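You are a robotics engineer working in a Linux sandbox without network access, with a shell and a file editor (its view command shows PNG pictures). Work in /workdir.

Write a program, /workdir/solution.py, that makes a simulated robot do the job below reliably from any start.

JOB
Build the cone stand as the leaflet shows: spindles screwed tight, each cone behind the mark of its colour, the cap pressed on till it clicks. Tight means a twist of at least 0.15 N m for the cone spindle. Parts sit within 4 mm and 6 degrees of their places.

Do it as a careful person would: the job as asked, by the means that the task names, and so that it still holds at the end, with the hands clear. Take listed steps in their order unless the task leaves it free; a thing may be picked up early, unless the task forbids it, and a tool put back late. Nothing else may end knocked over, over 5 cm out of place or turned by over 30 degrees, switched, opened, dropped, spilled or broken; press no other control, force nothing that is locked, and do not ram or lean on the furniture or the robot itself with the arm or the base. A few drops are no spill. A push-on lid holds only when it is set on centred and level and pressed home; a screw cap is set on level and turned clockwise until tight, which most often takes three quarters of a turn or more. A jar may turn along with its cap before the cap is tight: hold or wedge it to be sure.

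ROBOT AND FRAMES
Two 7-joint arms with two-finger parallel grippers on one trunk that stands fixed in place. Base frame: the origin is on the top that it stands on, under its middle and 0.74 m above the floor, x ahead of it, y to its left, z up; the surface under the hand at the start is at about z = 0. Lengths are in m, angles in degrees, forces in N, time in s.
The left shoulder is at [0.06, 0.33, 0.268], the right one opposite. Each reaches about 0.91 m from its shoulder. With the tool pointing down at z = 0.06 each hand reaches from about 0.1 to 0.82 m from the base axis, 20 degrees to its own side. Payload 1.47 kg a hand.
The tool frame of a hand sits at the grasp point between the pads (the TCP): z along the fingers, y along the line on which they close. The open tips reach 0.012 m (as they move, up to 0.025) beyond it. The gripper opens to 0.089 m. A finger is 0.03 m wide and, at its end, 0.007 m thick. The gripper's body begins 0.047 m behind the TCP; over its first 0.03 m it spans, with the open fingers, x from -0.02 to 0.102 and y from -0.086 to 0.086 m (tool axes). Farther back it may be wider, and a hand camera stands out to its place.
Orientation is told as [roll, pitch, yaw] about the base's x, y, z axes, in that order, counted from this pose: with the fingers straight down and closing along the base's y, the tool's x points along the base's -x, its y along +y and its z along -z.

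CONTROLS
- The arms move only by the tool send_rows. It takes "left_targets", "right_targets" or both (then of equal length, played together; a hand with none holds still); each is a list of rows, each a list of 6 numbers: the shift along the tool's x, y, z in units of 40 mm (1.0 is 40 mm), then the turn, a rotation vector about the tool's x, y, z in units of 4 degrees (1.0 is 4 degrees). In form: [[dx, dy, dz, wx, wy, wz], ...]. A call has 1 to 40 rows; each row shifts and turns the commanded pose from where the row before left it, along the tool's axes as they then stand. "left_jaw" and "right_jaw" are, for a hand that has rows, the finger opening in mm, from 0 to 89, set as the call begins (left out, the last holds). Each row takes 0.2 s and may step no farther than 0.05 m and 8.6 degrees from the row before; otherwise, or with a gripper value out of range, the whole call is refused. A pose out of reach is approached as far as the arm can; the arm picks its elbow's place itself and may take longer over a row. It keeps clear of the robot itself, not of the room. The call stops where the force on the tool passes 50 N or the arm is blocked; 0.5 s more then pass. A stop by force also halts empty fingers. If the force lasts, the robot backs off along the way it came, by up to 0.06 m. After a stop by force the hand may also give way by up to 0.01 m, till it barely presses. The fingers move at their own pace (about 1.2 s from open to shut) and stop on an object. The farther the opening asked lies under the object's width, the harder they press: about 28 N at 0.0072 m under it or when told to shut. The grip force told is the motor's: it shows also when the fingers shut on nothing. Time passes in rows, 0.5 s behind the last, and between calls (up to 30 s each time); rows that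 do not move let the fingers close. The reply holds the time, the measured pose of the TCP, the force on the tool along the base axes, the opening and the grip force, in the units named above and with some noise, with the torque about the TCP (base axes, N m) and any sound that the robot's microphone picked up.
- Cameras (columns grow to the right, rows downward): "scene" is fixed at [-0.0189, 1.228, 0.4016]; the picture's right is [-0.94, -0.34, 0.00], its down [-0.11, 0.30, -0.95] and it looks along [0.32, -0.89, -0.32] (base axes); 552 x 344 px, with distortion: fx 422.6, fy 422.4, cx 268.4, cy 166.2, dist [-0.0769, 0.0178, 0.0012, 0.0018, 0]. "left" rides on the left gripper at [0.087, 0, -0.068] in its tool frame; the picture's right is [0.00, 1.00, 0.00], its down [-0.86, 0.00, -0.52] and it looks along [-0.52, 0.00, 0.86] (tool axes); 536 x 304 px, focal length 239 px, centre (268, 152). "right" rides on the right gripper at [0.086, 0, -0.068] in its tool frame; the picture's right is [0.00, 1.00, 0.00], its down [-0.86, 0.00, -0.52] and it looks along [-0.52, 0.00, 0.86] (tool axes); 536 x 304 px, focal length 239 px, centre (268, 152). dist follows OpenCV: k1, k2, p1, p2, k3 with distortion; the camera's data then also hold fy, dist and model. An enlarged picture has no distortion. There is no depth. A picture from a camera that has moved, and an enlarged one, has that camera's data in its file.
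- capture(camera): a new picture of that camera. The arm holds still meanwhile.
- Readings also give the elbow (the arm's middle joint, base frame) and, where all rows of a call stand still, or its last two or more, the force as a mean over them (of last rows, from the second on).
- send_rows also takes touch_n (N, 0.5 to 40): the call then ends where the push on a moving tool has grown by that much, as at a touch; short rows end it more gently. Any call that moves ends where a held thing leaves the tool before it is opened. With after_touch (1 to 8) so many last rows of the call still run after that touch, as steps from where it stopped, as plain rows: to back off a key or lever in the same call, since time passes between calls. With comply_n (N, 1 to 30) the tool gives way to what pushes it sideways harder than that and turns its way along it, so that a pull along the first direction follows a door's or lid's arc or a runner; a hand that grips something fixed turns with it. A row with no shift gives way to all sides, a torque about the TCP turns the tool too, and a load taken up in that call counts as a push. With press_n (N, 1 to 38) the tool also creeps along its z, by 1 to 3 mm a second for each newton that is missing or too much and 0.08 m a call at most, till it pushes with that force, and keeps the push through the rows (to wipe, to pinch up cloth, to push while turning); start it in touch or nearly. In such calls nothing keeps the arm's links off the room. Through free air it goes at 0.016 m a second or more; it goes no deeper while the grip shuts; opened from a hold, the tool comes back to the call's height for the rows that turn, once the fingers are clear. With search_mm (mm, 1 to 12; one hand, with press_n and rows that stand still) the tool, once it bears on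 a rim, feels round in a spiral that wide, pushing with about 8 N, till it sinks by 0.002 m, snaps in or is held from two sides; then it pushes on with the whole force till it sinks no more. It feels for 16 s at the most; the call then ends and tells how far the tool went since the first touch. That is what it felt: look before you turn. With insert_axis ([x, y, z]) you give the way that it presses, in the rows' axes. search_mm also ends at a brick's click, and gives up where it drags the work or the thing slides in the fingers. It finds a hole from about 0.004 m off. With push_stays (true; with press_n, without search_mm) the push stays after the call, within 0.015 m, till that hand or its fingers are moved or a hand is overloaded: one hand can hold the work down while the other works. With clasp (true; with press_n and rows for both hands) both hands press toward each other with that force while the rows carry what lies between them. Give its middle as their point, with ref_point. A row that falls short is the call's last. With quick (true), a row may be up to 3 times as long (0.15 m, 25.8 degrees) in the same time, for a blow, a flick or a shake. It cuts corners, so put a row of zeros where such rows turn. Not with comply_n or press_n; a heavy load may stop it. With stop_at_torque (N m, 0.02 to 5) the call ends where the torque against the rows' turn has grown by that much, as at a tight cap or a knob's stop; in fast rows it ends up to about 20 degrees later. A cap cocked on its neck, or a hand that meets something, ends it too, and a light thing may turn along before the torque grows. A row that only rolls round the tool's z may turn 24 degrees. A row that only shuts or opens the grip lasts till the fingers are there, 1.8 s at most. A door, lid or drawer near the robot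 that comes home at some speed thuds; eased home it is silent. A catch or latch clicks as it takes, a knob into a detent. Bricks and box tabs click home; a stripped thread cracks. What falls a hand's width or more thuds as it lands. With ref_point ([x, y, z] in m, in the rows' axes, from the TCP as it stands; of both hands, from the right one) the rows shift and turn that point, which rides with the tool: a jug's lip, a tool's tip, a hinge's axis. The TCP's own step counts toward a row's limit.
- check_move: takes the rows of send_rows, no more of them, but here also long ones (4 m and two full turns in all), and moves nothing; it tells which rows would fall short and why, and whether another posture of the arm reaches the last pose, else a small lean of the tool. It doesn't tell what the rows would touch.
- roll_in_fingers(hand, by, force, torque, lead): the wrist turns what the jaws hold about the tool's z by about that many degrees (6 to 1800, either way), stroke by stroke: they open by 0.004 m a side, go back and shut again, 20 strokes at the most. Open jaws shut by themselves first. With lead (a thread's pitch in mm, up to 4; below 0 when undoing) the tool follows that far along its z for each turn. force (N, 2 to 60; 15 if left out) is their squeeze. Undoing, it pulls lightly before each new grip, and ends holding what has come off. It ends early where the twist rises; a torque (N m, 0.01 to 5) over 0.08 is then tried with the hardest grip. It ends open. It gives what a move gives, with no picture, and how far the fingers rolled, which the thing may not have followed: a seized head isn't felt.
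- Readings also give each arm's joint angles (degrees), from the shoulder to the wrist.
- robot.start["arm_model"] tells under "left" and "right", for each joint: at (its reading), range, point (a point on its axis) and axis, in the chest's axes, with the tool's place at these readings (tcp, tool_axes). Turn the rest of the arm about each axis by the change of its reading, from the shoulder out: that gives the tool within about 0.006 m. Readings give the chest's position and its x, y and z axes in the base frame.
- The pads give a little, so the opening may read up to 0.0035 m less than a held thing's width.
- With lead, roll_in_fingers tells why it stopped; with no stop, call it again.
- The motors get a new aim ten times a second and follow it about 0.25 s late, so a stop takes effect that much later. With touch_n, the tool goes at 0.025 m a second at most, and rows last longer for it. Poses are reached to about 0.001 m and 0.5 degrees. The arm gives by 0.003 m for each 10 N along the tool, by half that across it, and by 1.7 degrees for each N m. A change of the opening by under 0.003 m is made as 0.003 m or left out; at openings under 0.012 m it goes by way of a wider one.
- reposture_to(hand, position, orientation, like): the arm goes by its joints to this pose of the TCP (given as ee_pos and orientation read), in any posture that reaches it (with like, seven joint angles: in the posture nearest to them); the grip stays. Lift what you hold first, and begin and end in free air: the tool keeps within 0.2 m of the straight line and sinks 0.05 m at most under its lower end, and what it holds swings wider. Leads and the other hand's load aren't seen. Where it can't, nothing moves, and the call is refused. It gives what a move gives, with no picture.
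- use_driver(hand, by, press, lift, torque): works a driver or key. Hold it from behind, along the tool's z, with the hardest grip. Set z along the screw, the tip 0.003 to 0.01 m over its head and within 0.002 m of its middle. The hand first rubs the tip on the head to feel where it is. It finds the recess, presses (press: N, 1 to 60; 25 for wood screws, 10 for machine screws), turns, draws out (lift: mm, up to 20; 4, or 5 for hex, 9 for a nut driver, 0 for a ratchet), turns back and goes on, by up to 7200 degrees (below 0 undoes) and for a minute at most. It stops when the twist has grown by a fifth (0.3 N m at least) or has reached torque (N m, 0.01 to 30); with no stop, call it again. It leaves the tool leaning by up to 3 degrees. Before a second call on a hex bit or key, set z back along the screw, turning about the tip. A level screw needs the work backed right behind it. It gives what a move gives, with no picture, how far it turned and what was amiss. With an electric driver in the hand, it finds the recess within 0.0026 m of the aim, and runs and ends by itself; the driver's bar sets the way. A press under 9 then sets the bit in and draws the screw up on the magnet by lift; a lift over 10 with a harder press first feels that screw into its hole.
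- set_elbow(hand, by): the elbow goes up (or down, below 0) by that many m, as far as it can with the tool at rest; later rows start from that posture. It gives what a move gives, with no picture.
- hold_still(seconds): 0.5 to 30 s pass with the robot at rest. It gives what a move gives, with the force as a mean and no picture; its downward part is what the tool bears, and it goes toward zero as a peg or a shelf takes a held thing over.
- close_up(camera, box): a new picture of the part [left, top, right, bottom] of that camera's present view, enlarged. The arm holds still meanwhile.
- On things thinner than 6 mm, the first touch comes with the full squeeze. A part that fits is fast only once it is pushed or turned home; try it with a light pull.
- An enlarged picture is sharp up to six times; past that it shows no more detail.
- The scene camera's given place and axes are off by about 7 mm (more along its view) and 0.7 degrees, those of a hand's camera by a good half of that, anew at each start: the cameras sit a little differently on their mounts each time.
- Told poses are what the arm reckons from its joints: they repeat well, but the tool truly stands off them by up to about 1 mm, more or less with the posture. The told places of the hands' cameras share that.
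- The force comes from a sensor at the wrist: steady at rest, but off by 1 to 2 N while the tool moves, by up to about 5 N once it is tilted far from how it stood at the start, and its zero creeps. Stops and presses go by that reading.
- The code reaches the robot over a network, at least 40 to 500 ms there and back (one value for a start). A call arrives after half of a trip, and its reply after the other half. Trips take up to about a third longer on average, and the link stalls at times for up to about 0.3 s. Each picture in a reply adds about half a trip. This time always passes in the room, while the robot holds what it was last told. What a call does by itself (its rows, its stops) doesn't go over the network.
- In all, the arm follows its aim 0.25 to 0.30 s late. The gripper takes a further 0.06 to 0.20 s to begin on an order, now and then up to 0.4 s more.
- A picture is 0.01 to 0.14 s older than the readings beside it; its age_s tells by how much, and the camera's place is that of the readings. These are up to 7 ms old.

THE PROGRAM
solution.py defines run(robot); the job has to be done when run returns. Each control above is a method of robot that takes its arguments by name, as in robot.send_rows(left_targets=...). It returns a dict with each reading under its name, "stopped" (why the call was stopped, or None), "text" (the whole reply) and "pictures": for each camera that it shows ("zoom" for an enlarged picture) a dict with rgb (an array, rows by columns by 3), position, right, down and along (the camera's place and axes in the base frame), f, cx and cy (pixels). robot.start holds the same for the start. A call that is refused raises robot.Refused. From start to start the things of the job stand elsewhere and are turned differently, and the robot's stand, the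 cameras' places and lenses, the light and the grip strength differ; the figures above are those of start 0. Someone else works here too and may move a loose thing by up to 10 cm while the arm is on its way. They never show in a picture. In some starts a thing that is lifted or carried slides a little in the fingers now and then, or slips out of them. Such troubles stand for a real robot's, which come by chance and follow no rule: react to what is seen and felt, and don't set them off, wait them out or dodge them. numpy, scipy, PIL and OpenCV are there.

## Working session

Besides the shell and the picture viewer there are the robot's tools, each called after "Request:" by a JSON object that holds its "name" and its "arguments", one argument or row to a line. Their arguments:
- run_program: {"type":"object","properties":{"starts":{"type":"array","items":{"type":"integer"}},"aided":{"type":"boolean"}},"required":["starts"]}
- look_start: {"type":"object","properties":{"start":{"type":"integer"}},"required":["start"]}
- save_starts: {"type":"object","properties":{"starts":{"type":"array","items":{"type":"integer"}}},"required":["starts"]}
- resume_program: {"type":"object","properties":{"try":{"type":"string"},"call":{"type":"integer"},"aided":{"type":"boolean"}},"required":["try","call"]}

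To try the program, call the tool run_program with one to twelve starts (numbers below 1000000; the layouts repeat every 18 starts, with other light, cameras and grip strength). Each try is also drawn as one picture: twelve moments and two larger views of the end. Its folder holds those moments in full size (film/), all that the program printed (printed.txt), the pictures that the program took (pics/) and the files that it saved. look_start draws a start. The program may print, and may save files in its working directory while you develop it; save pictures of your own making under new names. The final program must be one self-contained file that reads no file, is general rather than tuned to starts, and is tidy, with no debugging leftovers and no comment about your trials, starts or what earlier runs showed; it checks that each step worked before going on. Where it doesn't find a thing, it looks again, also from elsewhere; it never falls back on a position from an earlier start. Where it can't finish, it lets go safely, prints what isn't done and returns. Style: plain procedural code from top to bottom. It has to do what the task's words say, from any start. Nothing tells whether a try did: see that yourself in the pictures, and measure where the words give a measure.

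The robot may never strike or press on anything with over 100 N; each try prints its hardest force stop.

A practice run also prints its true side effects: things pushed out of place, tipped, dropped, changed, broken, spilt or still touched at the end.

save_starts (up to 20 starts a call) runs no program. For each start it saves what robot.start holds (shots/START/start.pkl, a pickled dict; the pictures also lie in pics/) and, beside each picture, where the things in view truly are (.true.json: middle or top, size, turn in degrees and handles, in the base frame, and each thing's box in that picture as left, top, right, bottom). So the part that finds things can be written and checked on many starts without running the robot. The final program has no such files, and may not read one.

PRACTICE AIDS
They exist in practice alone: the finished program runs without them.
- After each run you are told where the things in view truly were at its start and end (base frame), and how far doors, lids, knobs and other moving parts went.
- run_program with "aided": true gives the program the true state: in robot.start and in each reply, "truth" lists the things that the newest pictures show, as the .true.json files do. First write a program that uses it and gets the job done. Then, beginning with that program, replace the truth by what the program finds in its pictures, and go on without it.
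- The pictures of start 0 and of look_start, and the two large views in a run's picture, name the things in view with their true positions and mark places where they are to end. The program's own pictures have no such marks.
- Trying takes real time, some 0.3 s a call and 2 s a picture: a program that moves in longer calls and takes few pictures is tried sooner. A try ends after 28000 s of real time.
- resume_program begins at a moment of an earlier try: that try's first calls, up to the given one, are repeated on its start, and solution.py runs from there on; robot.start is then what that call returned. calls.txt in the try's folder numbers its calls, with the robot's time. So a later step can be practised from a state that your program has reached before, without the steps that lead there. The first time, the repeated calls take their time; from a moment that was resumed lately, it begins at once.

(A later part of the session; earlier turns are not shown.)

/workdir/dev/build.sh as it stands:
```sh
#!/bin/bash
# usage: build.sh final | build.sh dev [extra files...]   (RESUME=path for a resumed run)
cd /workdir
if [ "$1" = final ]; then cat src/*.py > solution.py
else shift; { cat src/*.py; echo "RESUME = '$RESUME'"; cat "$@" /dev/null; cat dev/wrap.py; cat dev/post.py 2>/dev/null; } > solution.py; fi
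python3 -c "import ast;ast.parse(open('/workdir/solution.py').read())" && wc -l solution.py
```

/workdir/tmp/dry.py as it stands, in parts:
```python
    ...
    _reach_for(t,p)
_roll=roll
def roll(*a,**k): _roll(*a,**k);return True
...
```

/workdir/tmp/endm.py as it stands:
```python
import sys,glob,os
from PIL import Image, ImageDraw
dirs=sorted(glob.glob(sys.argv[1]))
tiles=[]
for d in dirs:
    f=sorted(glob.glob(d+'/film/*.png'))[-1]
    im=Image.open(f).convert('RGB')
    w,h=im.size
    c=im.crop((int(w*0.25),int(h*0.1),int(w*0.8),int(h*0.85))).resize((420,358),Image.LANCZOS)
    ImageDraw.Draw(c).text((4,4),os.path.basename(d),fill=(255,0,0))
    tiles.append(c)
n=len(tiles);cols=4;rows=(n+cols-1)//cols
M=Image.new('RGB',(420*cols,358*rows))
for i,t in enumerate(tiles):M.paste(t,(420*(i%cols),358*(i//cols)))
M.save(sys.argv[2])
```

```bash
cd /workdir && cat src/50_find.py; python3 -m pyflakes --version 2>&1 | head -1
```

```text
# ---------------------------------------------------------------- finding things

# Things known by two spots: their colours, how far apart they are, and the point between them.
PAIRS = {"base": ("yellow", "red", 2 * MARK_X / 1000, np.array([0, MARK_Y, SLAB_TOP]) / 1000),
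         "leaflet": ("yellow", "red", 0.086, on_leaflet(100, 100, 47, 47)[0] / 1000),
         "bar": ("red", "red", 0.170, np.array([0, 0, 0.012]))}


def patch(colour, core, *leans):
    """A thing's colour, points well within what has that colour (in mm), and the leans at which it can rest."""
    return SimpleNamespace(colour=colour, core=np.array(core) / 1000, leans=leans)


def axis_between(bottom, top):
    return np.linspace([0, 0, bottom], [0, 0, top], 14)


THREAD = lathe((23, 32), (23, 87), (23, 142))[::6]
PATCHES = {"rack": patch("wood", [[0, 0, 15]], 0),
           "dish": patch("cream", lathe((45, 5))[::3], 0),
           "spindle": patch("blue", axis_between(2, 86), 0, 93.8),
           "red cone": patch("red", THREAD, 0, 98.6),
           "yellow cone": patch("yellow", THREAD, 0, 98.6),
           "lower pole": patch("cream", axis_between(3, 147), 90),
           "upper pole": patch("cream", axis_between(34, 138), 92),
           "bar": patch("cream", np.linspace([-73, 0, 8], [73, 0, 8], 14)),
           "cap": patch("dark", block(9, 9, 5, 13), 0)}


def colour_mask(view, colour):
    """Where the picture has this colour, with the table's grey taken as neutral."""
    pixels = view.smooth[::4, ::4].reshape(-1, 3)
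    greys = pixels[(np.ptp(pixels, axis=1) < 0.3 * pixels.max(1)) & (pixels.max(1) > 60)]
    grey = state.greys.setdefault(view.hand, np.median(greys, 0))
    hue, saturation, value = cv2.split(cv2.cvtColor(view.smooth / grey, cv2.COLOR_RGB2HSV))
    if colour == "dark":
        return (value < 0.5) & (saturation < 0.5)
    if colour == "cream":
        is_tinted = saturation > np.interp(value, [0.5, 0.6, 0.78, 0.8, 1.14, 1.15], [1, 0.14, 0.11, 0.07, 0.07, 0.04])
        return (hue > 15) & (hue < 70) & (saturation < 0.35) & is_tinted
    centre, width, least = {"red": (-3, 17, 0.3), "wood": (24, 10, 0.35),
                            "yellow": (48, 14, 0.42), "blue": (210, 20, 0.45)}[colour]
    return (np.abs(wrapped(hue - centre)) < width) & (saturation > least) & (value > 0.3)


def silhouette(view, points):
    return cv2.convexHull(np.clip(project(view, points), -3000, 3000).round().astype(np.int32))


def strange_pixels(view, colour):
    """Where the picture has this colour though no known thing of that colour is there."""
    mask = colour_mask(view, colour).astype(np.uint8)
    for thing in standing_things():
        if colour == (PATCHES[thing.kind].colour if thing.kind in PATCHES else "cream"):
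            for part in thing.pieces[1:] if thing.kind in ("base", "backdrop") else thing.pieces:
                points = apply(thing.pose, part.points)
                if apply(inv(camera(view)), points)[:, 2].min() > 0.01:
                    cv2.fillConvexPoly(mask, silhouette(view, points), 0)
    return mask


def patches(view, colour, height):
    """The patches of a colour, taken as lying level at this height."""
    count, labels, sizes, _ = cv2.connectedComponentsWithStats(strange_pixels(view, colour))
    found = []
    for label in np.flatnonzero(sizes[1:, cv2.CC_STAT_AREA] >= 5) + 1:
        points = on_level(view, np.argwhere(labels == label)[:, ::-1], height)[:, :2]
        centre, sides, angle = cv2.minAreaRect(points.astype(np.float32))
        found.append(SimpleNamespace(centre=np.array(centre), length=max(sides), pixels=len(points),
                                     direction=angle + 90 * (sides[1] > sides[0])))
    return found


def guesses(kind, view):
    """Poses at which the picture's colours suggest such a thing."""
    found = []
    if kind in PAIRS:
        *colours, distance, between = PAIRS[kind]
        spots = ([p.centre for p in patches(view, colour, between[2]) if 0.006 < p.length < 0.05] for colour in colours)
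        for first, second in itertools.product(*spots):
            if abs(norm(second - first) / distance - 1) < 0.12:
                found += [shift(*(first + second) / 2) @ turn(z=heading(second - first) + flip) @ shift(*-between[:2])
                          for flip in (0, 180)]
        return found
    known_by, points = PATCHES[kind], corners(new_thing(kind, None))
    for tilt in known_by.leans:
        attitude = on_table(kind, turn(y=tilt))
        anchor = apply(attitude, known_by.core.mean(0))
        for spot, flip in itertools.product(patches(view, known_by.colour, anchor[2]), (0, 180)):
            pose = shift(*spot.centre) @ turn(z=spot.direction + flip) @ shift(*-anchor[:2]) @ attitude
            if (tilt or kind == "rack" or not flip) and 0.2 < spot.pixels / (
                    cv2.contourArea(silhouette(view, apply(pose, points))) + 1) < 1.5:
                found.append(pose)
    if kind.endswith("pole"):
        found += [rack.pose @ shift(x, 0, 0.012) for rack in all_of("rack") for x in (-0.045, 0.045)]
    return found


def all_of(kind):
    return [thing for thing in state.things if thing.kind == kind]


def resting_spread(thing):
    """How a thing that rests on the table may differ from its pose: shifts, then turns."""
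    if thing.kind.endswith("pole") and lean(thing.pose) < 10:
        return np.array([0.003, 0.003, 0, 0.3, 0.3, 3])
    is_round = thing.kind in GRIPS and GRIPS[thing.kind].spin < 90 and not 30 < lean(thing.pose) < 150
    return np.array([0.01, 0.01, 0, 0, 0, 0 if is_round else 8])


def match_resting(thing, view, span=0.012):
    spread = resting_spread(thing)
    frame = shift(*features(thing).mean(0)[:2])
    return match(thing, view, frame, spread, [span, span, 0, 0, 0, spread[5] if spread[5] > 3 else 0])


def features(thing):
    return apply(thing.pose, np.vstack([part.points for part in thing.pieces if part.tone]))


def evidence(thing, views):
    """How well the views agree that the thing is about where its pose says."""
    sightings = [match_resting(new_thing(thing.kind, thing.pose), view, 0.006) for view in views]
    shares = np.array([sighting.share for sighting in sightings]) ** 2
    return shares @ [sighting.support for sighting in sightings] / (shares.sum() + 0.15)


def detect(kind, views):
    """The things of this kind that the views show apart from the known ones, the surest first."""
    found = []
    for view in views:
        for pose in guesses(kind, view):
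            thing = new_thing(kind, pose)
            if min(norm(middle(thing) - arm.shoulder) for arm in state.arms.values()) > 0.85:
                continue
            if match_resting(thing, view, 0.02 if kind in ("dish", "red cone", "yellow cone") else 0.008).support < 0.4:
                continue
            spot = np.array([[*middle(thing), 0]])
            taken = kind != "base" and clearance(spot, solids(standing_things() + fixtures())) < 0.002
            twice = any(norm(middle(thing) - middle(t)) < 0.004 and np.allclose(thing.pose, t.pose, atol=0.1)
                        for t in found)
            if not taken and not twice:
                thing.evidence = evidence(thing, views)
                found.append(thing)
    return sorted((thing for thing in found if thing.evidence > 0.45), key=lambda thing: -thing.evidence)
python3.13: No module named pyflakes
```

```bash
cd /workdir && tail -n +61 tmp/dry.py; (timeout 500 python tmp/dry.py "[5]" > tmp/dry5.txt 2>&1 & timeout 500 python tmp/dry.py "[8]" > tmp/dry8.txt 2>&1; wait); tail -25 tmp/dry5.txt tmp/dry8.txt | cut -c1-160
```

```text
    idle=other(state.main);travel(idle, home(idle, bearing(idle, tcp(idle)[:3, 3]), 0.2));park(idle)
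    if norm(middle(state.base) - state.arms[idle].shoulder) < 0.65: turn_further(idle)
    state.bulges = [SimpleNamespace(pose=shift(*arm_balls(idle, joints(idle))[0, :2]), pieces=BULGE)]
def shuffle(rng):
    for t in state.things:
        if t.kind in GRIPS and not t.kind.endswith('pole') and rng.random()<.3:
            for _ in range(50):
                a=rng.uniform(0,6.3);old=t.pose;t.pose=shift(*rng.uniform(.04,.1)*np.array([np.cos(a),np.sin(a)]))@old
                pts=apply(t.pose,corners(t))
                if clearance(np.c_[pts,np.zeros(len(pts))],surroundings(t)[1])>.02: break
                t.pose=old
for s in eval(sys.argv[1]):
    t0=time.time();setup(s);print('layout',s,'idle at',mm(tcp(other(state.main))[:3,3]))
    if len(sys.argv)>2: shuffle(np.random.default_rng(int(sys.argv[2])+s*100))
    survey=lambda:None
    begin0,begin=begin,lambda r:None
    run(None);begin=begin0
    print('   end',mm(tcp(state.main)[:3,3]),'time',round(time.time()-t0),flush=True)tail: option used in invalid context -- 2
```

```bash
cd /workdir && sed -i 's/turn_further(idle)/swing_to(idle, np.array(TURNED_AWAY), 0.025)/' tmp/dry.py; (timeout 500 python tmp/dry.py "[5]" > tmp/dry5.txt 2>&1 & timeout 500 python tmp/dry.py "[8]" > tmp/dry8.txt 2>&1; wait); for f in tmp/dry5.txt tmp/dry8.txt; do tail -n 22 $f | cut -c1-160; done
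```

```text
      narrow 22.6 [232.1 310.9 147.5]
Trouble: the dish finds no seat.
   detour dish 0 [269. 670.] 0.4
      narrow 22.6 [200.4 401.9 171.3]
Trouble: the dish finds no seat.
   detour dish 0 [269. 670.] 0.4
   shove dish cost 2.9 [462.5 148.4  28.4] [428.8 120.1  28.4] lean 0 [  22.    4.    3.  132.   -0.   43. -115.]
      narrow 27.0 [221.7 313.1 221.6]
Trouble: the dish finds no seat.
   detour dish 0 [209. 610.] 0.2
      narrow 27.0 [417.8 459.  300.8]
Not done: the dish on the second stud.
Not done: the dish on the first stud.
Not done: the spindle on the first stud.
Not done: the spindle on the second stud.
Not done: the yellow cone on the first stud.
Not done: the red cone on the second stud.
Not done: the lower pole.
Not done: the upper pole.
Not done: the bar.
Not done: the cap.
   end [135.1 536.7 650. ] time 479
   detour dish 0 [169. 108.] 0.4
      narrow 23.8 [276.9 -91.9 108.5]
      narrow 24.2 [ 225.  -226.8  119.5]
Trouble: the dish finds no seat.
   detour dish 0 [169. 108.] 1.2
      narrow 26.4 [259.2  12.5 106.8]
   shove dish cost 4.9 [ 594.6 -360.6   31. ] [ 539.2 -392.6   31. ] lean 28 [-18.  22.   1. 111.  35.  54. 106.]
Trouble: the dish finds no seat.
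   detour dish 0 [169. 108.] 0.3
Trouble: the dish finds no seat.
   detour dish 0 [209. -72.] 0.3
Not done: the dish on the second stud.
Not done: the dish on the first stud.
Not done: the spindle on the first stud.
Not done: the spindle on the second stud.
Not done: the yellow cone on the first stud.
Not done: the red cone on the second stud.
Not done: the lower pole.
Not done: the upper pole.
Not done: the bar.
Not done: the cap.
   end [ 135.4 -536.7  650. ] time 483
```

```bash
cd /workdir && sed -i 's/^_roll=roll/_lower=lower\ndef lower(h,by,push=3): _lower(h,by,push);return True\n_roll=roll/' tmp/dry.py; dev/build.sh final && cp solution.py tmp/solution_final_run037.py && cp -r src tmp/src_run037 && grep -n "open(\|pickle\|workdir" solution.py
```

```text
2425 solution.py
```

Request:
{"name": "run_program", "arguments": {
  "starts": [4014,4016,4017,4019,4020,4022,4024,4025,4026,4027,4029,4031],
  "aided": false
}}

```text
start 4014: the program ran to its end; ended at 1114 s after 552 calls; force stops 0; side effects: none; picture: runs/037_start4014/film.png
truly, at the start (base frame, m): cone dish middle [0.206, 0.694, 0.007], turned -67.0 degrees; thread cone middle [0.378, 0.373, 0.084], turned 3.0 degrees; cone dish middle [0.384, 0.706, 0.007], turned 2.0 degrees; thread cone middle [0.402, 0.495, 0.084], turned 12.0 degrees; lower pole middle [0.385, 0.275, 0.087], turned -90.0 degrees; upper pole middle [0.385, 0.185, 0.094], turned -90.0 degrees; thread guide bar middle [0.231, 0.037, 0.008], turned -13.0 degrees; cone spindle middle [0.326, 0.293, 0.048], turned 1.0 degrees; cone spindle middle [0.274, 0.195, 0.048], turned -2.0 degrees; pole cap middle [0.16, 0.202, 0.009], turned 53.0 degrees; cone stand base middle [0.225, 0.4, 0.026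], turned -90.0 degrees; base foam middle [0.29, -0.145, 0.012], turned 0.0 degrees; leaflet middle [0.62, 0.361, 0.133], turned -89.0 degrees; latex layer middle [0.29, -0.233, 0.012], turned 0.0 degrees
truly, at the end (base frame, m): cone dish middle [0.224, 0.314, 0.025], turned -169.0 degrees; thread cone middle [0.225, 0.486, 0.105], turned 49.0 degrees; cone dish middle [0.225, 0.485, 0.025], turned 9.0 degrees; thread cone middle [0.225, 0.316, 0.105], turned -32.0 degrees; lower pole middle [0.224, 0.399, 0.093], turned -90.0 degrees; upper pole middle [0.225, 0.399, 0.222], turned -90.0 degrees; thread guide bar middle [0.225, 0.399, 0.288], turned 89.0 degrees; pole cap middle [0.225, 0.399, 0.305], turned -173.0 degrees
The spindle is tight at 0.24 N m.
Trouble: the spindle has slid between the fingers, or its place has shifted.
Trouble: the spindle has slid between the fingers, or its place has shifted.
Trouble: the spindle has slid between the fingers, or its place has shifted.
The spindle is tight at 0.23 N m.

start 4016: the program ran to its end; ended at 851 s after 486 calls; force stops 0; side effects: none; picture: runs/037_start4016/film.png
truly, at the start (base frame, m): cone dish middle [0.201, 0.721, 0.007], turned -110.0 degrees; thread cone middle [0.403, 0.454, 0.084], turned 22.0 degrees; cone dish middle [0.395, 0.803, 0.007], turned -17.0 degrees; thread cone middle [0.367, 0.621, 0.084], turned 83.0 degrees; lower pole middle [0.385, 0.325, 0.087], turned -90.0 degrees; upper pole middle [0.385, 0.235, 0.094], turned -90.0 degrees; thread guide bar middle [0.297, 0.119, 0.008], turned 5.0 degrees; cone spindle middle [0.235, 0.254, 0.048], turned 2.0 degrees; cone spindle middle [0.281, 0.253, 0.048], turned -7.0 degrees; leaflet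 middle [0.601, 0.446, 0.133], turned -85.0 degrees; cone stand base middle [0.225, 0.45, 0.026], turned -90.0 degrees; base foam middle [0.29, -0.095, 0.012], turned 0.0 degrees; latex layer middle [0.29, -0.183, 0.012], turned 0.0 degrees
truly, at the end (base frame, m): cone dish middle [0.224, 0.365, 0.025], turned -172.0 degrees; thread cone middle [0.226, 0.536, 0.105], turned 49.0 degrees; cone dish middle [0.224, 0.535, 0.025], turned -20.0 degrees; thread cone middle [0.225, 0.365, 0.105], turned 47.0 degrees; lower pole middle [0.225, 0.45, 0.093], turned 0.0 degrees; upper pole middle [0.225, 0.449, 0.222], turned -90.0 degrees; thread guide bar middle [0.225, 0.449, 0.288], turned 89.0 degrees; pole cap middle [0.225, 0.449, 0.305], turned 106.0 degrees
The spindle is tight at 0.27 N m.
Trouble: the spindle has shifted.
The spindle is tight at 0.25 N m.

start 4017: the program ran to its end; ended at 1168 s after 595 calls; force stops 0; side effects: none; picture: runs/037_start4017/film.png
truly, at the start (base frame, m): cone dish middle [0.015, 0.574, 0.007], turned -55.0 degrees; thread cone middle [0.369, 0.407, 0.084], turned -77.0 degrees; cone dish middle [0.283, 0.777, 0.007], turned 18.0 degrees; thread cone middle [0.381, 0.547, 0.084], turned 26.0 degrees; lower pole middle [0.385, 0.325, 0.087], turned -90.0 degrees; upper pole middle [0.385, 0.235, 0.094], turned -90.0 degrees; thread guide bar middle [0.244, 0.079, 0.008], turned 134.0 degrees; cone spindle middle [0.199, 0.198, 0.048], turned 3.0 degrees; cone spindle middle [0.314, 0.221, 0.01], turned -95.0 degrees; pole cap middle [0.235, 0.247, 0.009], turned 19.0 degrees; leaflet middle [0.599, 0.476, 0.133], turned -81.0 degrees; base foam middle [0.29, -0.095, 0.012], turned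 0.0 degrees; cone stand base middle [0.225, 0.45, 0.026], turned -90.0 degrees; latex layer middle [0.29, -0.183, 0.012], turned 0.0 degrees
truly, at the end (base frame, m): cone dish middle [0.222, 0.365, 0.025], turned -96.0 degrees; thread cone middle [0.222, 0.538, 0.105], turned -35.0 degrees; cone dish middle [0.222, 0.536, 0.025], turned 63.0 degrees; thread cone middle [0.223, 0.367, 0.105], turned 12.0 degrees; lower pole middle [0.223, 0.451, 0.093], turned 0.0 degrees; upper pole middle [0.223, 0.451, 0.222], turned -90.0 degrees; thread guide bar middle [0.223, 0.451, 0.288], turned -90.0 degrees; pole cap middle [0.223, 0.451, 0.305], turned 140.0 degrees
Trouble: the dish is not where it was.
The spindle is tight at 0.22 N m.
The spindle is tight at 0.22 N m.

start 4019: the program ran to its end; ended at 997 s after 532 calls; force stops 0; side effects: none; picture: runs/037_start4019/film.png
truly, at the start (base frame, m): cone dish middle [0.22, 0.649, 0.007], turned 81.0 degrees; thread cone middle [0.359, 0.376, 0.084], turned 3.0 degrees; cone dish middle [0.384, 0.732, 0.007], turned -24.0 degrees; thread cone middle [0.377, 0.525, 0.084], turned 21.0 degrees; lower pole middle [0.385, 0.275, 0.087], turned -90.0 degrees; upper pole middle [0.385, 0.185, 0.094], turned -90.0 degrees; thread guide bar middle [0.239, 0.03, 0.008], turned -126.0 degrees; cone spindle middle [0.267, 0.187, 0.048], turned 29.0 degrees; cone spindle middle [0.337, 0.203, 0.01], turned -80.0 degrees; base foam middle [0.29, -0.145, 0.012], turned 0.0 degrees; latex layer middle [0.29, -0.233, 0.012], turned 0.0 degrees; cone stand base middle [0.225, 0.4, 0.026], turned -90.0 degrees; pocket spring middle [0.355, -0.324, 0.05], turned 70.0 degrees; leaflet middle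 [0.599, 0.371, 0.133], turned -99.0 degrees
truly, at the end (base frame, m): cone dish middle [0.224, 0.314, 0.025], turned -8.0 degrees; thread cone middle [0.225, 0.485, 0.105], turned 41.0 degrees; cone dish middle [0.224, 0.484, 0.025], turned -24.0 degrees; thread cone middle [0.226, 0.314, 0.105], turned -31.0 degrees; lower pole middle [0.225, 0.4, 0.093], turned -90.0 degrees; upper pole middle [0.225, 0.4, 0.222], turned -91.0 degrees; thread guide bar middle [0.225, 0.399, 0.288], turned 89.0 degrees; pole cap middle [0.225, 0.4, 0.305], turned -177.0 degrees
The spindle is tight at 0.23 N m.
The spindle is tight at 0.22 N m.

start 4020: the program ran to its end; ended at 1020 s after 533 calls; force stops 0; side effects: none; picture: runs/037_start4020/film.png
truly, at the start (base frame, m): cone dish middle [0.11, 0.703, 0.007], turned 90.0 degrees; thread cone middle [0.4, 0.445, 0.084], turned -11.0 degrees; cone dish middle [0.347, 0.737, 0.007], turned 13.0 degrees; thread cone middle [0.417, 0.579, 0.084], turned 90.0 degrees; lower pole middle [0.385, 0.325, 0.087], turned -90.0 degrees; upper pole middle [0.385, 0.235, 0.094], turned -90.0 degrees; thread guide bar middle [0.21, 0.086, 0.008], turned -124.0 degrees; cone spindle middle [0.248, 0.243, 0.01], turned -87.0 degrees; cone spindle middle [0.322, 0.243, 0.048], turned 1.0 degrees; pole cap middle [0.19, 0.264, 0.009], turned 12.0 degrees; leaflet middle [0.607, 0.425, 0.133], turned -85.0 degrees; cone stand base middle [0.225, 0.45, 0.026], turned -90.0 degrees; base foam middle [0.29, -0.095, 0.012], turned 0.0 degrees; latex layer middle [0.29, -0.183, 0.012], turned 0.0 degrees; pocket spring middle [0.355, -0.274, 0.05], turned 70.0 degrees
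truly, at the end (base frame, m): cone dish middle [0.225, 0.364, 0.025], turned 31.0 degrees; thread cone middle [0.224, 0.537, 0.105], turned 18.0 degrees; cone dish middle [0.225, 0.535, 0.025], turned 18.0 degrees; thread cone middle [0.226, 0.365, 0.105], turned 61.0 degrees; lower pole middle [0.225, 0.45, 0.093], turned 0.0 degrees; upper pole middle [0.225, 0.45, 0.222], turned -90.0 degrees; thread guide bar middle [0.225, 0.45, 0.288], turned 90.0 degrees; pole cap middle [0.225, 0.45, 0.305], turned 178.0 degrees
The spindle is tight at 0.25 N m.
Trouble: the spindle has slid between the fingers, or its place has shifted.
The spindle is tight at 0.25 N m.

start 4022: the program ran to its end; ended at 1020 s after 629 calls; force stops 0; side effects: none; picture: runs/037_start4022/film.png
truly, at the start (base frame, m): cone dish middle [0.155, 0.216, 0.007], turned -88.0 degrees; thread cone middle [0.407, -0.18, 0.084], turned -14.0 degrees; cone dish middle [0.399, 0.136, 0.007], turned -99.0 degrees; thread cone middle [0.407, -0.04, 0.084], turned -163.0 degrees; lower pole middle [0.385, -0.275, 0.087], turned -90.0 degrees; upper pole middle [0.385, -0.365, 0.094], turned -90.0 degrees; thread guide bar middle [0.186, -0.532, 0.008], turned 34.0 degrees; cone spindle middle [0.254, -0.362, 0.01], turned 149.0 degrees; cone spindle middle [0.205, -0.414, 0.048], turned 22.0 degrees; pole cap middle [0.109, -0.258, 0.009], turned 29.0 degrees; leaflet middle [0.603, -0.12, 0.133], turned -95.0 degrees; base foam middle [0.29, -0.695, 0.012], turned 0.0 degrees; latex layer middle [0.29, -0.783, 0.012], turned 0.0 degrees; cone stand base middle [0.225, -0.15, 0.026], turned -90.0 degrees; pocket spring middle [0.355, -0.874, 0.05], turned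 70.0 degrees; pocket spring middle [0.355, -0.958, 0.05], turned 0.0 degrees
truly, at the end (base frame, m): cone dish middle [0.225, -0.065, 0.025], turned -79.0 degrees; thread cone middle [0.226, -0.065, 0.105], turned 34.0 degrees; cone dish middle [0.225, -0.236, 0.025], turned -127.0 degrees; thread cone middle [0.225, -0.235, 0.105], turned 166.0 degrees; upper pole middle [0.225, -0.15, 0.222], turned -1.0 degrees; thread guide bar middle [0.225, -0.15, 0.288], turned -91.0 degrees; pole cap middle [0.225, -0.15, 0.305], turned 27.0 degrees
The spindle is tight at 0.25 N m.
The spindle is tight at 0.22 N m.

start 4024: the program ran to its end; ended at 932 s after 537 calls; force stops 0; side effects: none; picture: runs/037_start4024/film.png
truly, at the start (base frame, m): cone dish middle [0.09, 0.084, 0.007], turned -130.0 degrees; thread cone middle [0.393, -0.065, 0.084], turned 41.0 degrees; cone dish middle [0.219, 0.199, 0.007], turned 170.0 degrees; thread cone middle [0.301, 0.03, 0.084], turned 65.0 degrees; lower pole middle [0.467, -0.134, 0.087], turned -45.0 degrees; upper pole middle [0.53, -0.198, 0.094], turned -45.0 degrees; thread guide bar middle [0.596, -0.335, 0.008], turned 55.0 degrees; cone spindle middle [0.423, -0.273, 0.01], turned -102.0 degrees; cone spindle middle [0.495, -0.251, 0.01], turned -41.0 degrees; pole cap middle [0.288, -0.386, 0.009], turned 27.0 degrees; leaflet middle [0.549, 0.066, 0.133], turned -48.0 degrees; cone stand base middle [0.265, -0.159, 0.026], turned -45.0 degrees
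truly, at the end (base frame, m): cone dish middle [0.204, -0.099, 0.025], turned -110.0 degrees; thread cone middle [0.206, -0.099, 0.105], turned 74.0 degrees; cone dish middle [0.324, -0.219, 0.025], turned 99.0 degrees; thread cone middle [0.327, -0.219, 0.105], turned 32.0 degrees; lower pole middle [0.265, -0.159, 0.093], turned -135.0 degrees; upper pole middle [0.265, -0.159, 0.222], turned -46.0 degrees; thread guide bar middle [0.265, -0.159, 0.288], turned -46.0 degrees; pole cap middle [0.265, -0.159, 0.305], turned -7.0 degrees
The spindle is tight at 0.24 N m.
The spindle is tight at 0.23 N m.

start 4025: the program ran to its end; ended at 962 s after 574 calls; force stops 0; side effects: none; picture: runs/037_start4025/film.png
truly, at the start (base frame, m): cone dish middle [0.09, 0.726, 0.007], turned 168.0 degrees; thread cone middle [0.365, 0.38, 0.084], turned 83.0 degrees; cone dish middle [0.388, 0.767, 0.007], turned 84.0 degrees; thread cone middle [0.389, 0.56, 0.084], turned 46.0 degrees; lower pole middle [0.385, 0.275, 0.087], turned -90.0 degrees; upper pole middle [0.385, 0.185, 0.094], turned -90.0 degrees; thread guide bar middle [0.442, 0.149, 0.008], turned 84.0 degrees; cone spindle middle [0.235, 0.21, 0.048], turned 33.0 degrees; cone spindle middle [0.201, 0.116, 0.01], turned -161.0 degrees; pole cap middle [0.147, 0.213, 0.009], turned -22.0 degrees; leaflet middle [0.586, 0.389, 0.133], turned -91.0 degrees; cone stand base middle [0.225, 0.4, 0.026], turned -90.0 degrees; base foam middle [0.29, -0.145, 0.012], turned 0.0 degrees; latex layer middle [0.29, -0.233, 0.012], turned 0.0 degrees; pocket spring middle [0.355, -0.324, 0.05], turned 70.0 degrees
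truly, at the end (base frame, m): cone dish middle [0.225, 0.316, 0.025], turned 39.0 degrees; thread cone middle [0.224, 0.485, 0.105], turned 125.0 degrees; cone dish middle [0.225, 0.486, 0.025], turned 89.0 degrees; thread cone middle [0.227, 0.315, 0.105], turned 14.0 degrees; lower pole middle [0.225, 0.4, 0.093], turned -90.0 degrees; upper pole middle [0.225, 0.4, 0.222], turned -91.0 degrees; thread guide bar middle [0.225, 0.401, 0.288], turned -91.0 degrees; pole cap middle [0.225, 0.4, 0.305], turned 129.0 degrees
The spindle is tight at 0.22 N m.
The spindle is tight at 0.23 N m.
Trouble: the yellow cone is not where it was.

start 4026: the program ran to its end; ended at 1129 s after 619 calls; force stops 0; side effects: none; picture: runs/037_start4026/film.png
truly, at the start (base frame, m): cone dish middle [0.146, 0.704, 0.007], turned 106.0 degrees; thread cone middle [0.382, 0.453, 0.084], turned -20.0 degrees; cone dish middle [0.436, 0.805, 0.007], turned 126.0 degrees; thread cone middle [0.395, 0.596, 0.084], turned -165.0 degrees; lower pole middle [0.385, 0.325, 0.087], turned -90.0 degrees; upper pole middle [0.385, 0.235, 0.094], turned -90.0 degrees; thread guide bar middle [0.362, 0.122, 0.008], turned 17.0 degrees; cone spindle middle [0.254, 0.235, 0.01], turned 145.0 degrees; cone spindle middle [0.332, 0.24, 0.01], turned 99.0 degrees; pole cap middle [0.149, 0.218, 0.009], turned -35.0 degrees; base foam middle [0.29, -0.095, 0.012], turned 0.0 degrees; cone stand base middle [0.225, 0.45, 0.026], turned -90.0 degrees; latex layer middle [0.29, -0.183, 0.012], turned 0.0 degrees; pocket spring middle [0.355, -0.274, 0.05], turned 70.0 degrees
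truly, at the end (base frame, m): cone dish middle [0.224, 0.365, 0.025], turned 43.0 degrees; thread cone middle [0.226, 0.536, 0.105], turned -3.0 degrees; cone dish middle [0.225, 0.536, 0.025], turned 125.0 degrees; thread cone middle [0.225, 0.366, 0.105], turned 155.0 degrees; lower pole middle [0.225, 0.45, 0.093], turned 0.0 degrees; upper pole middle [0.225, 0.45, 0.222], turned -90.0 degrees; thread guide bar middle [0.225, 0.45, 0.288], turned 89.0 degrees; pole cap middle [0.225, 0.45, 0.305], turned 108.0 degrees
The spindle is tight at 0.22 N m.
The spindle is tight at 0.22 N m.

start 4027: the program ran to its end; ended at 1132 s after 599 calls; force stops 0; side effects: none; picture: runs/037_start4027/film.png
truly, at the start (base frame, m): cone dish middle [0.061, 0.763, 0.007], turned -124.0 degrees; thread cone middle [0.416, 0.425, 0.084], turned -9.0 degrees; cone dish middle [0.3, 0.8, 0.007], turned -43.0 degrees; thread cone middle [0.4, 0.567, 0.084], turned 30.0 degrees; lower pole middle [0.385, 0.325, 0.087], turned -90.0 degrees; upper pole middle [0.385, 0.235, 0.094], turned -90.0 degrees; thread guide bar middle [0.159, 0.088, 0.008], turned -88.0 degrees; cone spindle middle [0.247, 0.21, 0.01], turned 83.0 degrees; cone spindle middle [0.343, 0.25, 0.01], turned -88.0 degrees; pole cap middle [0.292, 0.234, 0.009], turned 2.0 degrees; leaflet middle [0.613, 0.417, 0.133], turned -95.0 degrees; base foam middle [0.29, -0.095, 0.012], turned 0.0 degrees; cone stand base middle [0.225, 0.45, 0.026], turned -90.0 degrees; latex layer middle [0.29, -0.183, 0.012], turned 0.0 degrees; pocket spring middle [0.355, -0.274, 0.05], turned 70.0 degrees
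truly, at the end (base frame, m): cone dish middle [0.225, 0.365, 0.025], turned 147.0 degrees; thread cone middle [0.226, 0.536, 0.105], turned 39.0 degrees; cone dish middle [0.225, 0.535, 0.025], turned -53.0 degrees; thread cone middle [0.226, 0.365, 0.105], turned 28.0 degrees; lower pole middle [0.226, 0.451, 0.093], turned 0.0 degrees; upper pole middle [0.226, 0.451, 0.222], turned -91.0 degrees; thread guide bar middle [0.226, 0.451, 0.288], turned 89.0 degrees; pole cap middle [0.226, 0.451, 0.305], turned 113.0 degrees
The spindle is tight at 0.30 N m.
The spindle is tight at 0.25 N m.

start 4029: the program ran to its end; ended at 881 s after 513 calls; force stops 0; side effects: none; picture: runs/037_start4029/film.png
truly, at the start (base frame, m): cone dish middle [0.109, 0.684, 0.007], turned -100.0 degrees; thread cone middle [0.375, 0.414, 0.084], turned -105.0 degrees; cone dish middle [0.393, 0.767, 0.007], turned -145.0 degrees; thread cone middle [0.375, 0.56, 0.084], turned 25.0 degrees; lower pole middle [0.385, 0.325, 0.087], turned -90.0 degrees; upper pole middle [0.385, 0.235, 0.094], turned -90.0 degrees; thread guide bar middle [0.247, 0.142, 0.008], turned -176.0 degrees; cone spindle middle [0.231, 0.25, 0.01], turned -151.0 degrees; cone spindle middle [0.329, 0.204, 0.048], turned 20.0 degrees; pole cap middle [0.194, 0.192, 0.009], turned -22.0 degrees; leaflet middle [0.575, 0.406, 0.133], turned -84.0 degrees; cone stand base middle [0.225, 0.45, 0.026], turned -90.0 degrees; base foam middle [0.29, -0.095, 0.012], turned 0.0 degrees; latex layer middle [0.29, -0.183, 0.012], turned 0.0 degrees
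truly, at the end (base frame, m): cone dish middle [0.225, 0.364, 0.025], turned -129.0 degrees; thread cone middle [0.225, 0.535, 0.105], turned -76.0 degrees; cone dish middle [0.224, 0.535, 0.025], turned -151.0 degrees; thread cone middle [0.226, 0.365, 0.105], turned -5.0 degrees; lower pole middle [0.225, 0.45, 0.093], turned -1.0 degrees; upper pole middle [0.225, 0.45, 0.222], turned -91.0 degrees; thread guide bar middle [0.226, 0.45, 0.288], turned -91.0 degrees; pole cap middle [0.225, 0.45, 0.305], turned 118.0 degrees
The spindle is tight at 0.25 N m.
The spindle is tight at 0.29 N m.

start 4031: the program ran to its end; ended at 1132 s after 590 calls; force stops 0; side effects: none; picture: runs/037_start4031/film.png
truly, at the start (base frame, m): cone dish middle [0.1, 0.729, 0.007], turned 20.0 degrees; thread cone middle [0.364, 0.37, 0.084], turned 2.0 degrees; cone dish middle [0.38, 0.666, 0.007], turned 154.0 degrees; thread cone middle [0.403, 0.509, 0.084], turned 34.0 degrees; lower pole middle [0.385, 0.275, 0.087], turned -90.0 degrees; upper pole middle [0.385, 0.185, 0.094], turned -90.0 degrees; thread guide bar middle [0.042, 0.159, 0.008], turned -9.0 degrees; cone spindle middle [0.226, 0.203, 0.048], turned -10.0 degrees; cone spindle middle [0.309, 0.178, 0.01], turned -129.0 degrees; base foam middle [0.29, -0.145, 0.012], turned 0.0 degrees; leaflet middle [0.61, 0.36, 0.133], turned -89.0 degrees; latex layer middle [0.29, -0.233, 0.012], turned 0.0 degrees; cone stand base middle [0.225, 0.4, 0.026], turned -90.0 degrees
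truly, at the end (base frame, m): cone dish middle [0.225, 0.486, 0.025], turned -9.0 degrees; thread cone middle [0.225, 0.485, 0.105], turned 51.0 degrees; cone dish middle [0.224, 0.315, 0.025], turned 81.0 degrees; thread cone middle [0.226, 0.315, 0.105], turned -8.0 degrees; lower pole middle [0.224, 0.4, 0.093], turned -90.0 degrees; upper pole middle [0.225, 0.401, 0.222], turned -90.0 degrees; thread guide bar middle [0.224, 0.401, 0.288], turned 89.0 degrees; pole cap middle [0.225, 0.401, 0.305], turned 135.0 degrees
The spindle is tight at 0.25 N m.
The spindle is tight at 0.24 N m.
Trouble: the red cone is not where it was.
```

```bash
cd /workdir && python tmp/endm.py 'runs/037_start*' tmp/end.png; cmp solution.py tmp/solution_final_run037.py && echo same; wc -l solution.py
```

```text
same
2425 solution.py
```

View /workdir/tmp/end.png

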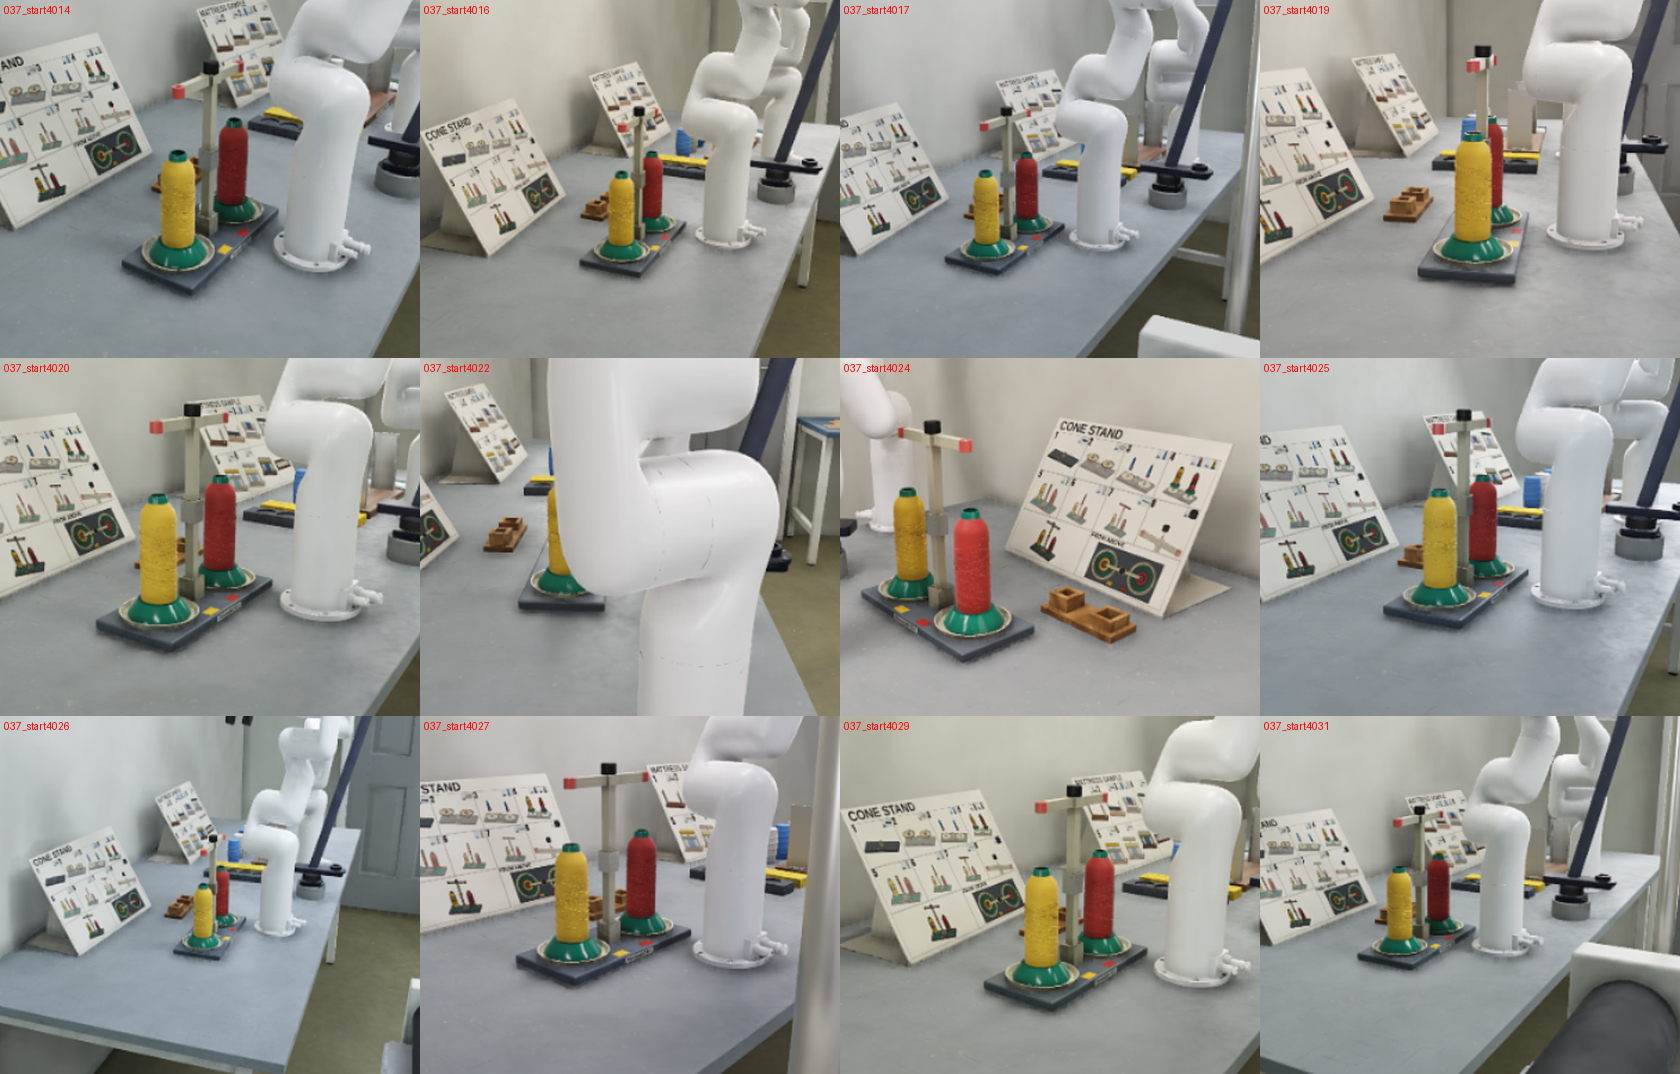

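```bash
cd /workdir && d=$(ls -d runs/037_start4022*); echo $d; ls $d | head; ls $d/pics | grep png | tail -5; tail -25 $d/printed.txt; grep -n -i -E "start [0-9]|trial|earlier run|debug|truth|open\(|imwrite|pickle|TODO" solution.py | head -20
```

```text
runs/037_start4022
calls.txt
film
film.png
pics
printed.txt
solution.py
648_zoom.png
665_zoom.png
668_right.png
671_right.png
675_right.png
The spindle is tight at 0.25 N m.
The spindle is tight at 0.22 N m.
779:    trials = units * span
780:    pixels = project(view, apply(frame, local + trials[:, None, :3] + np.cross(np.radians(trials[:, None, 3:]), local)))
793:    thing.pose = nudge(frame, trials[score.argmax()]) @ thing.pose
```

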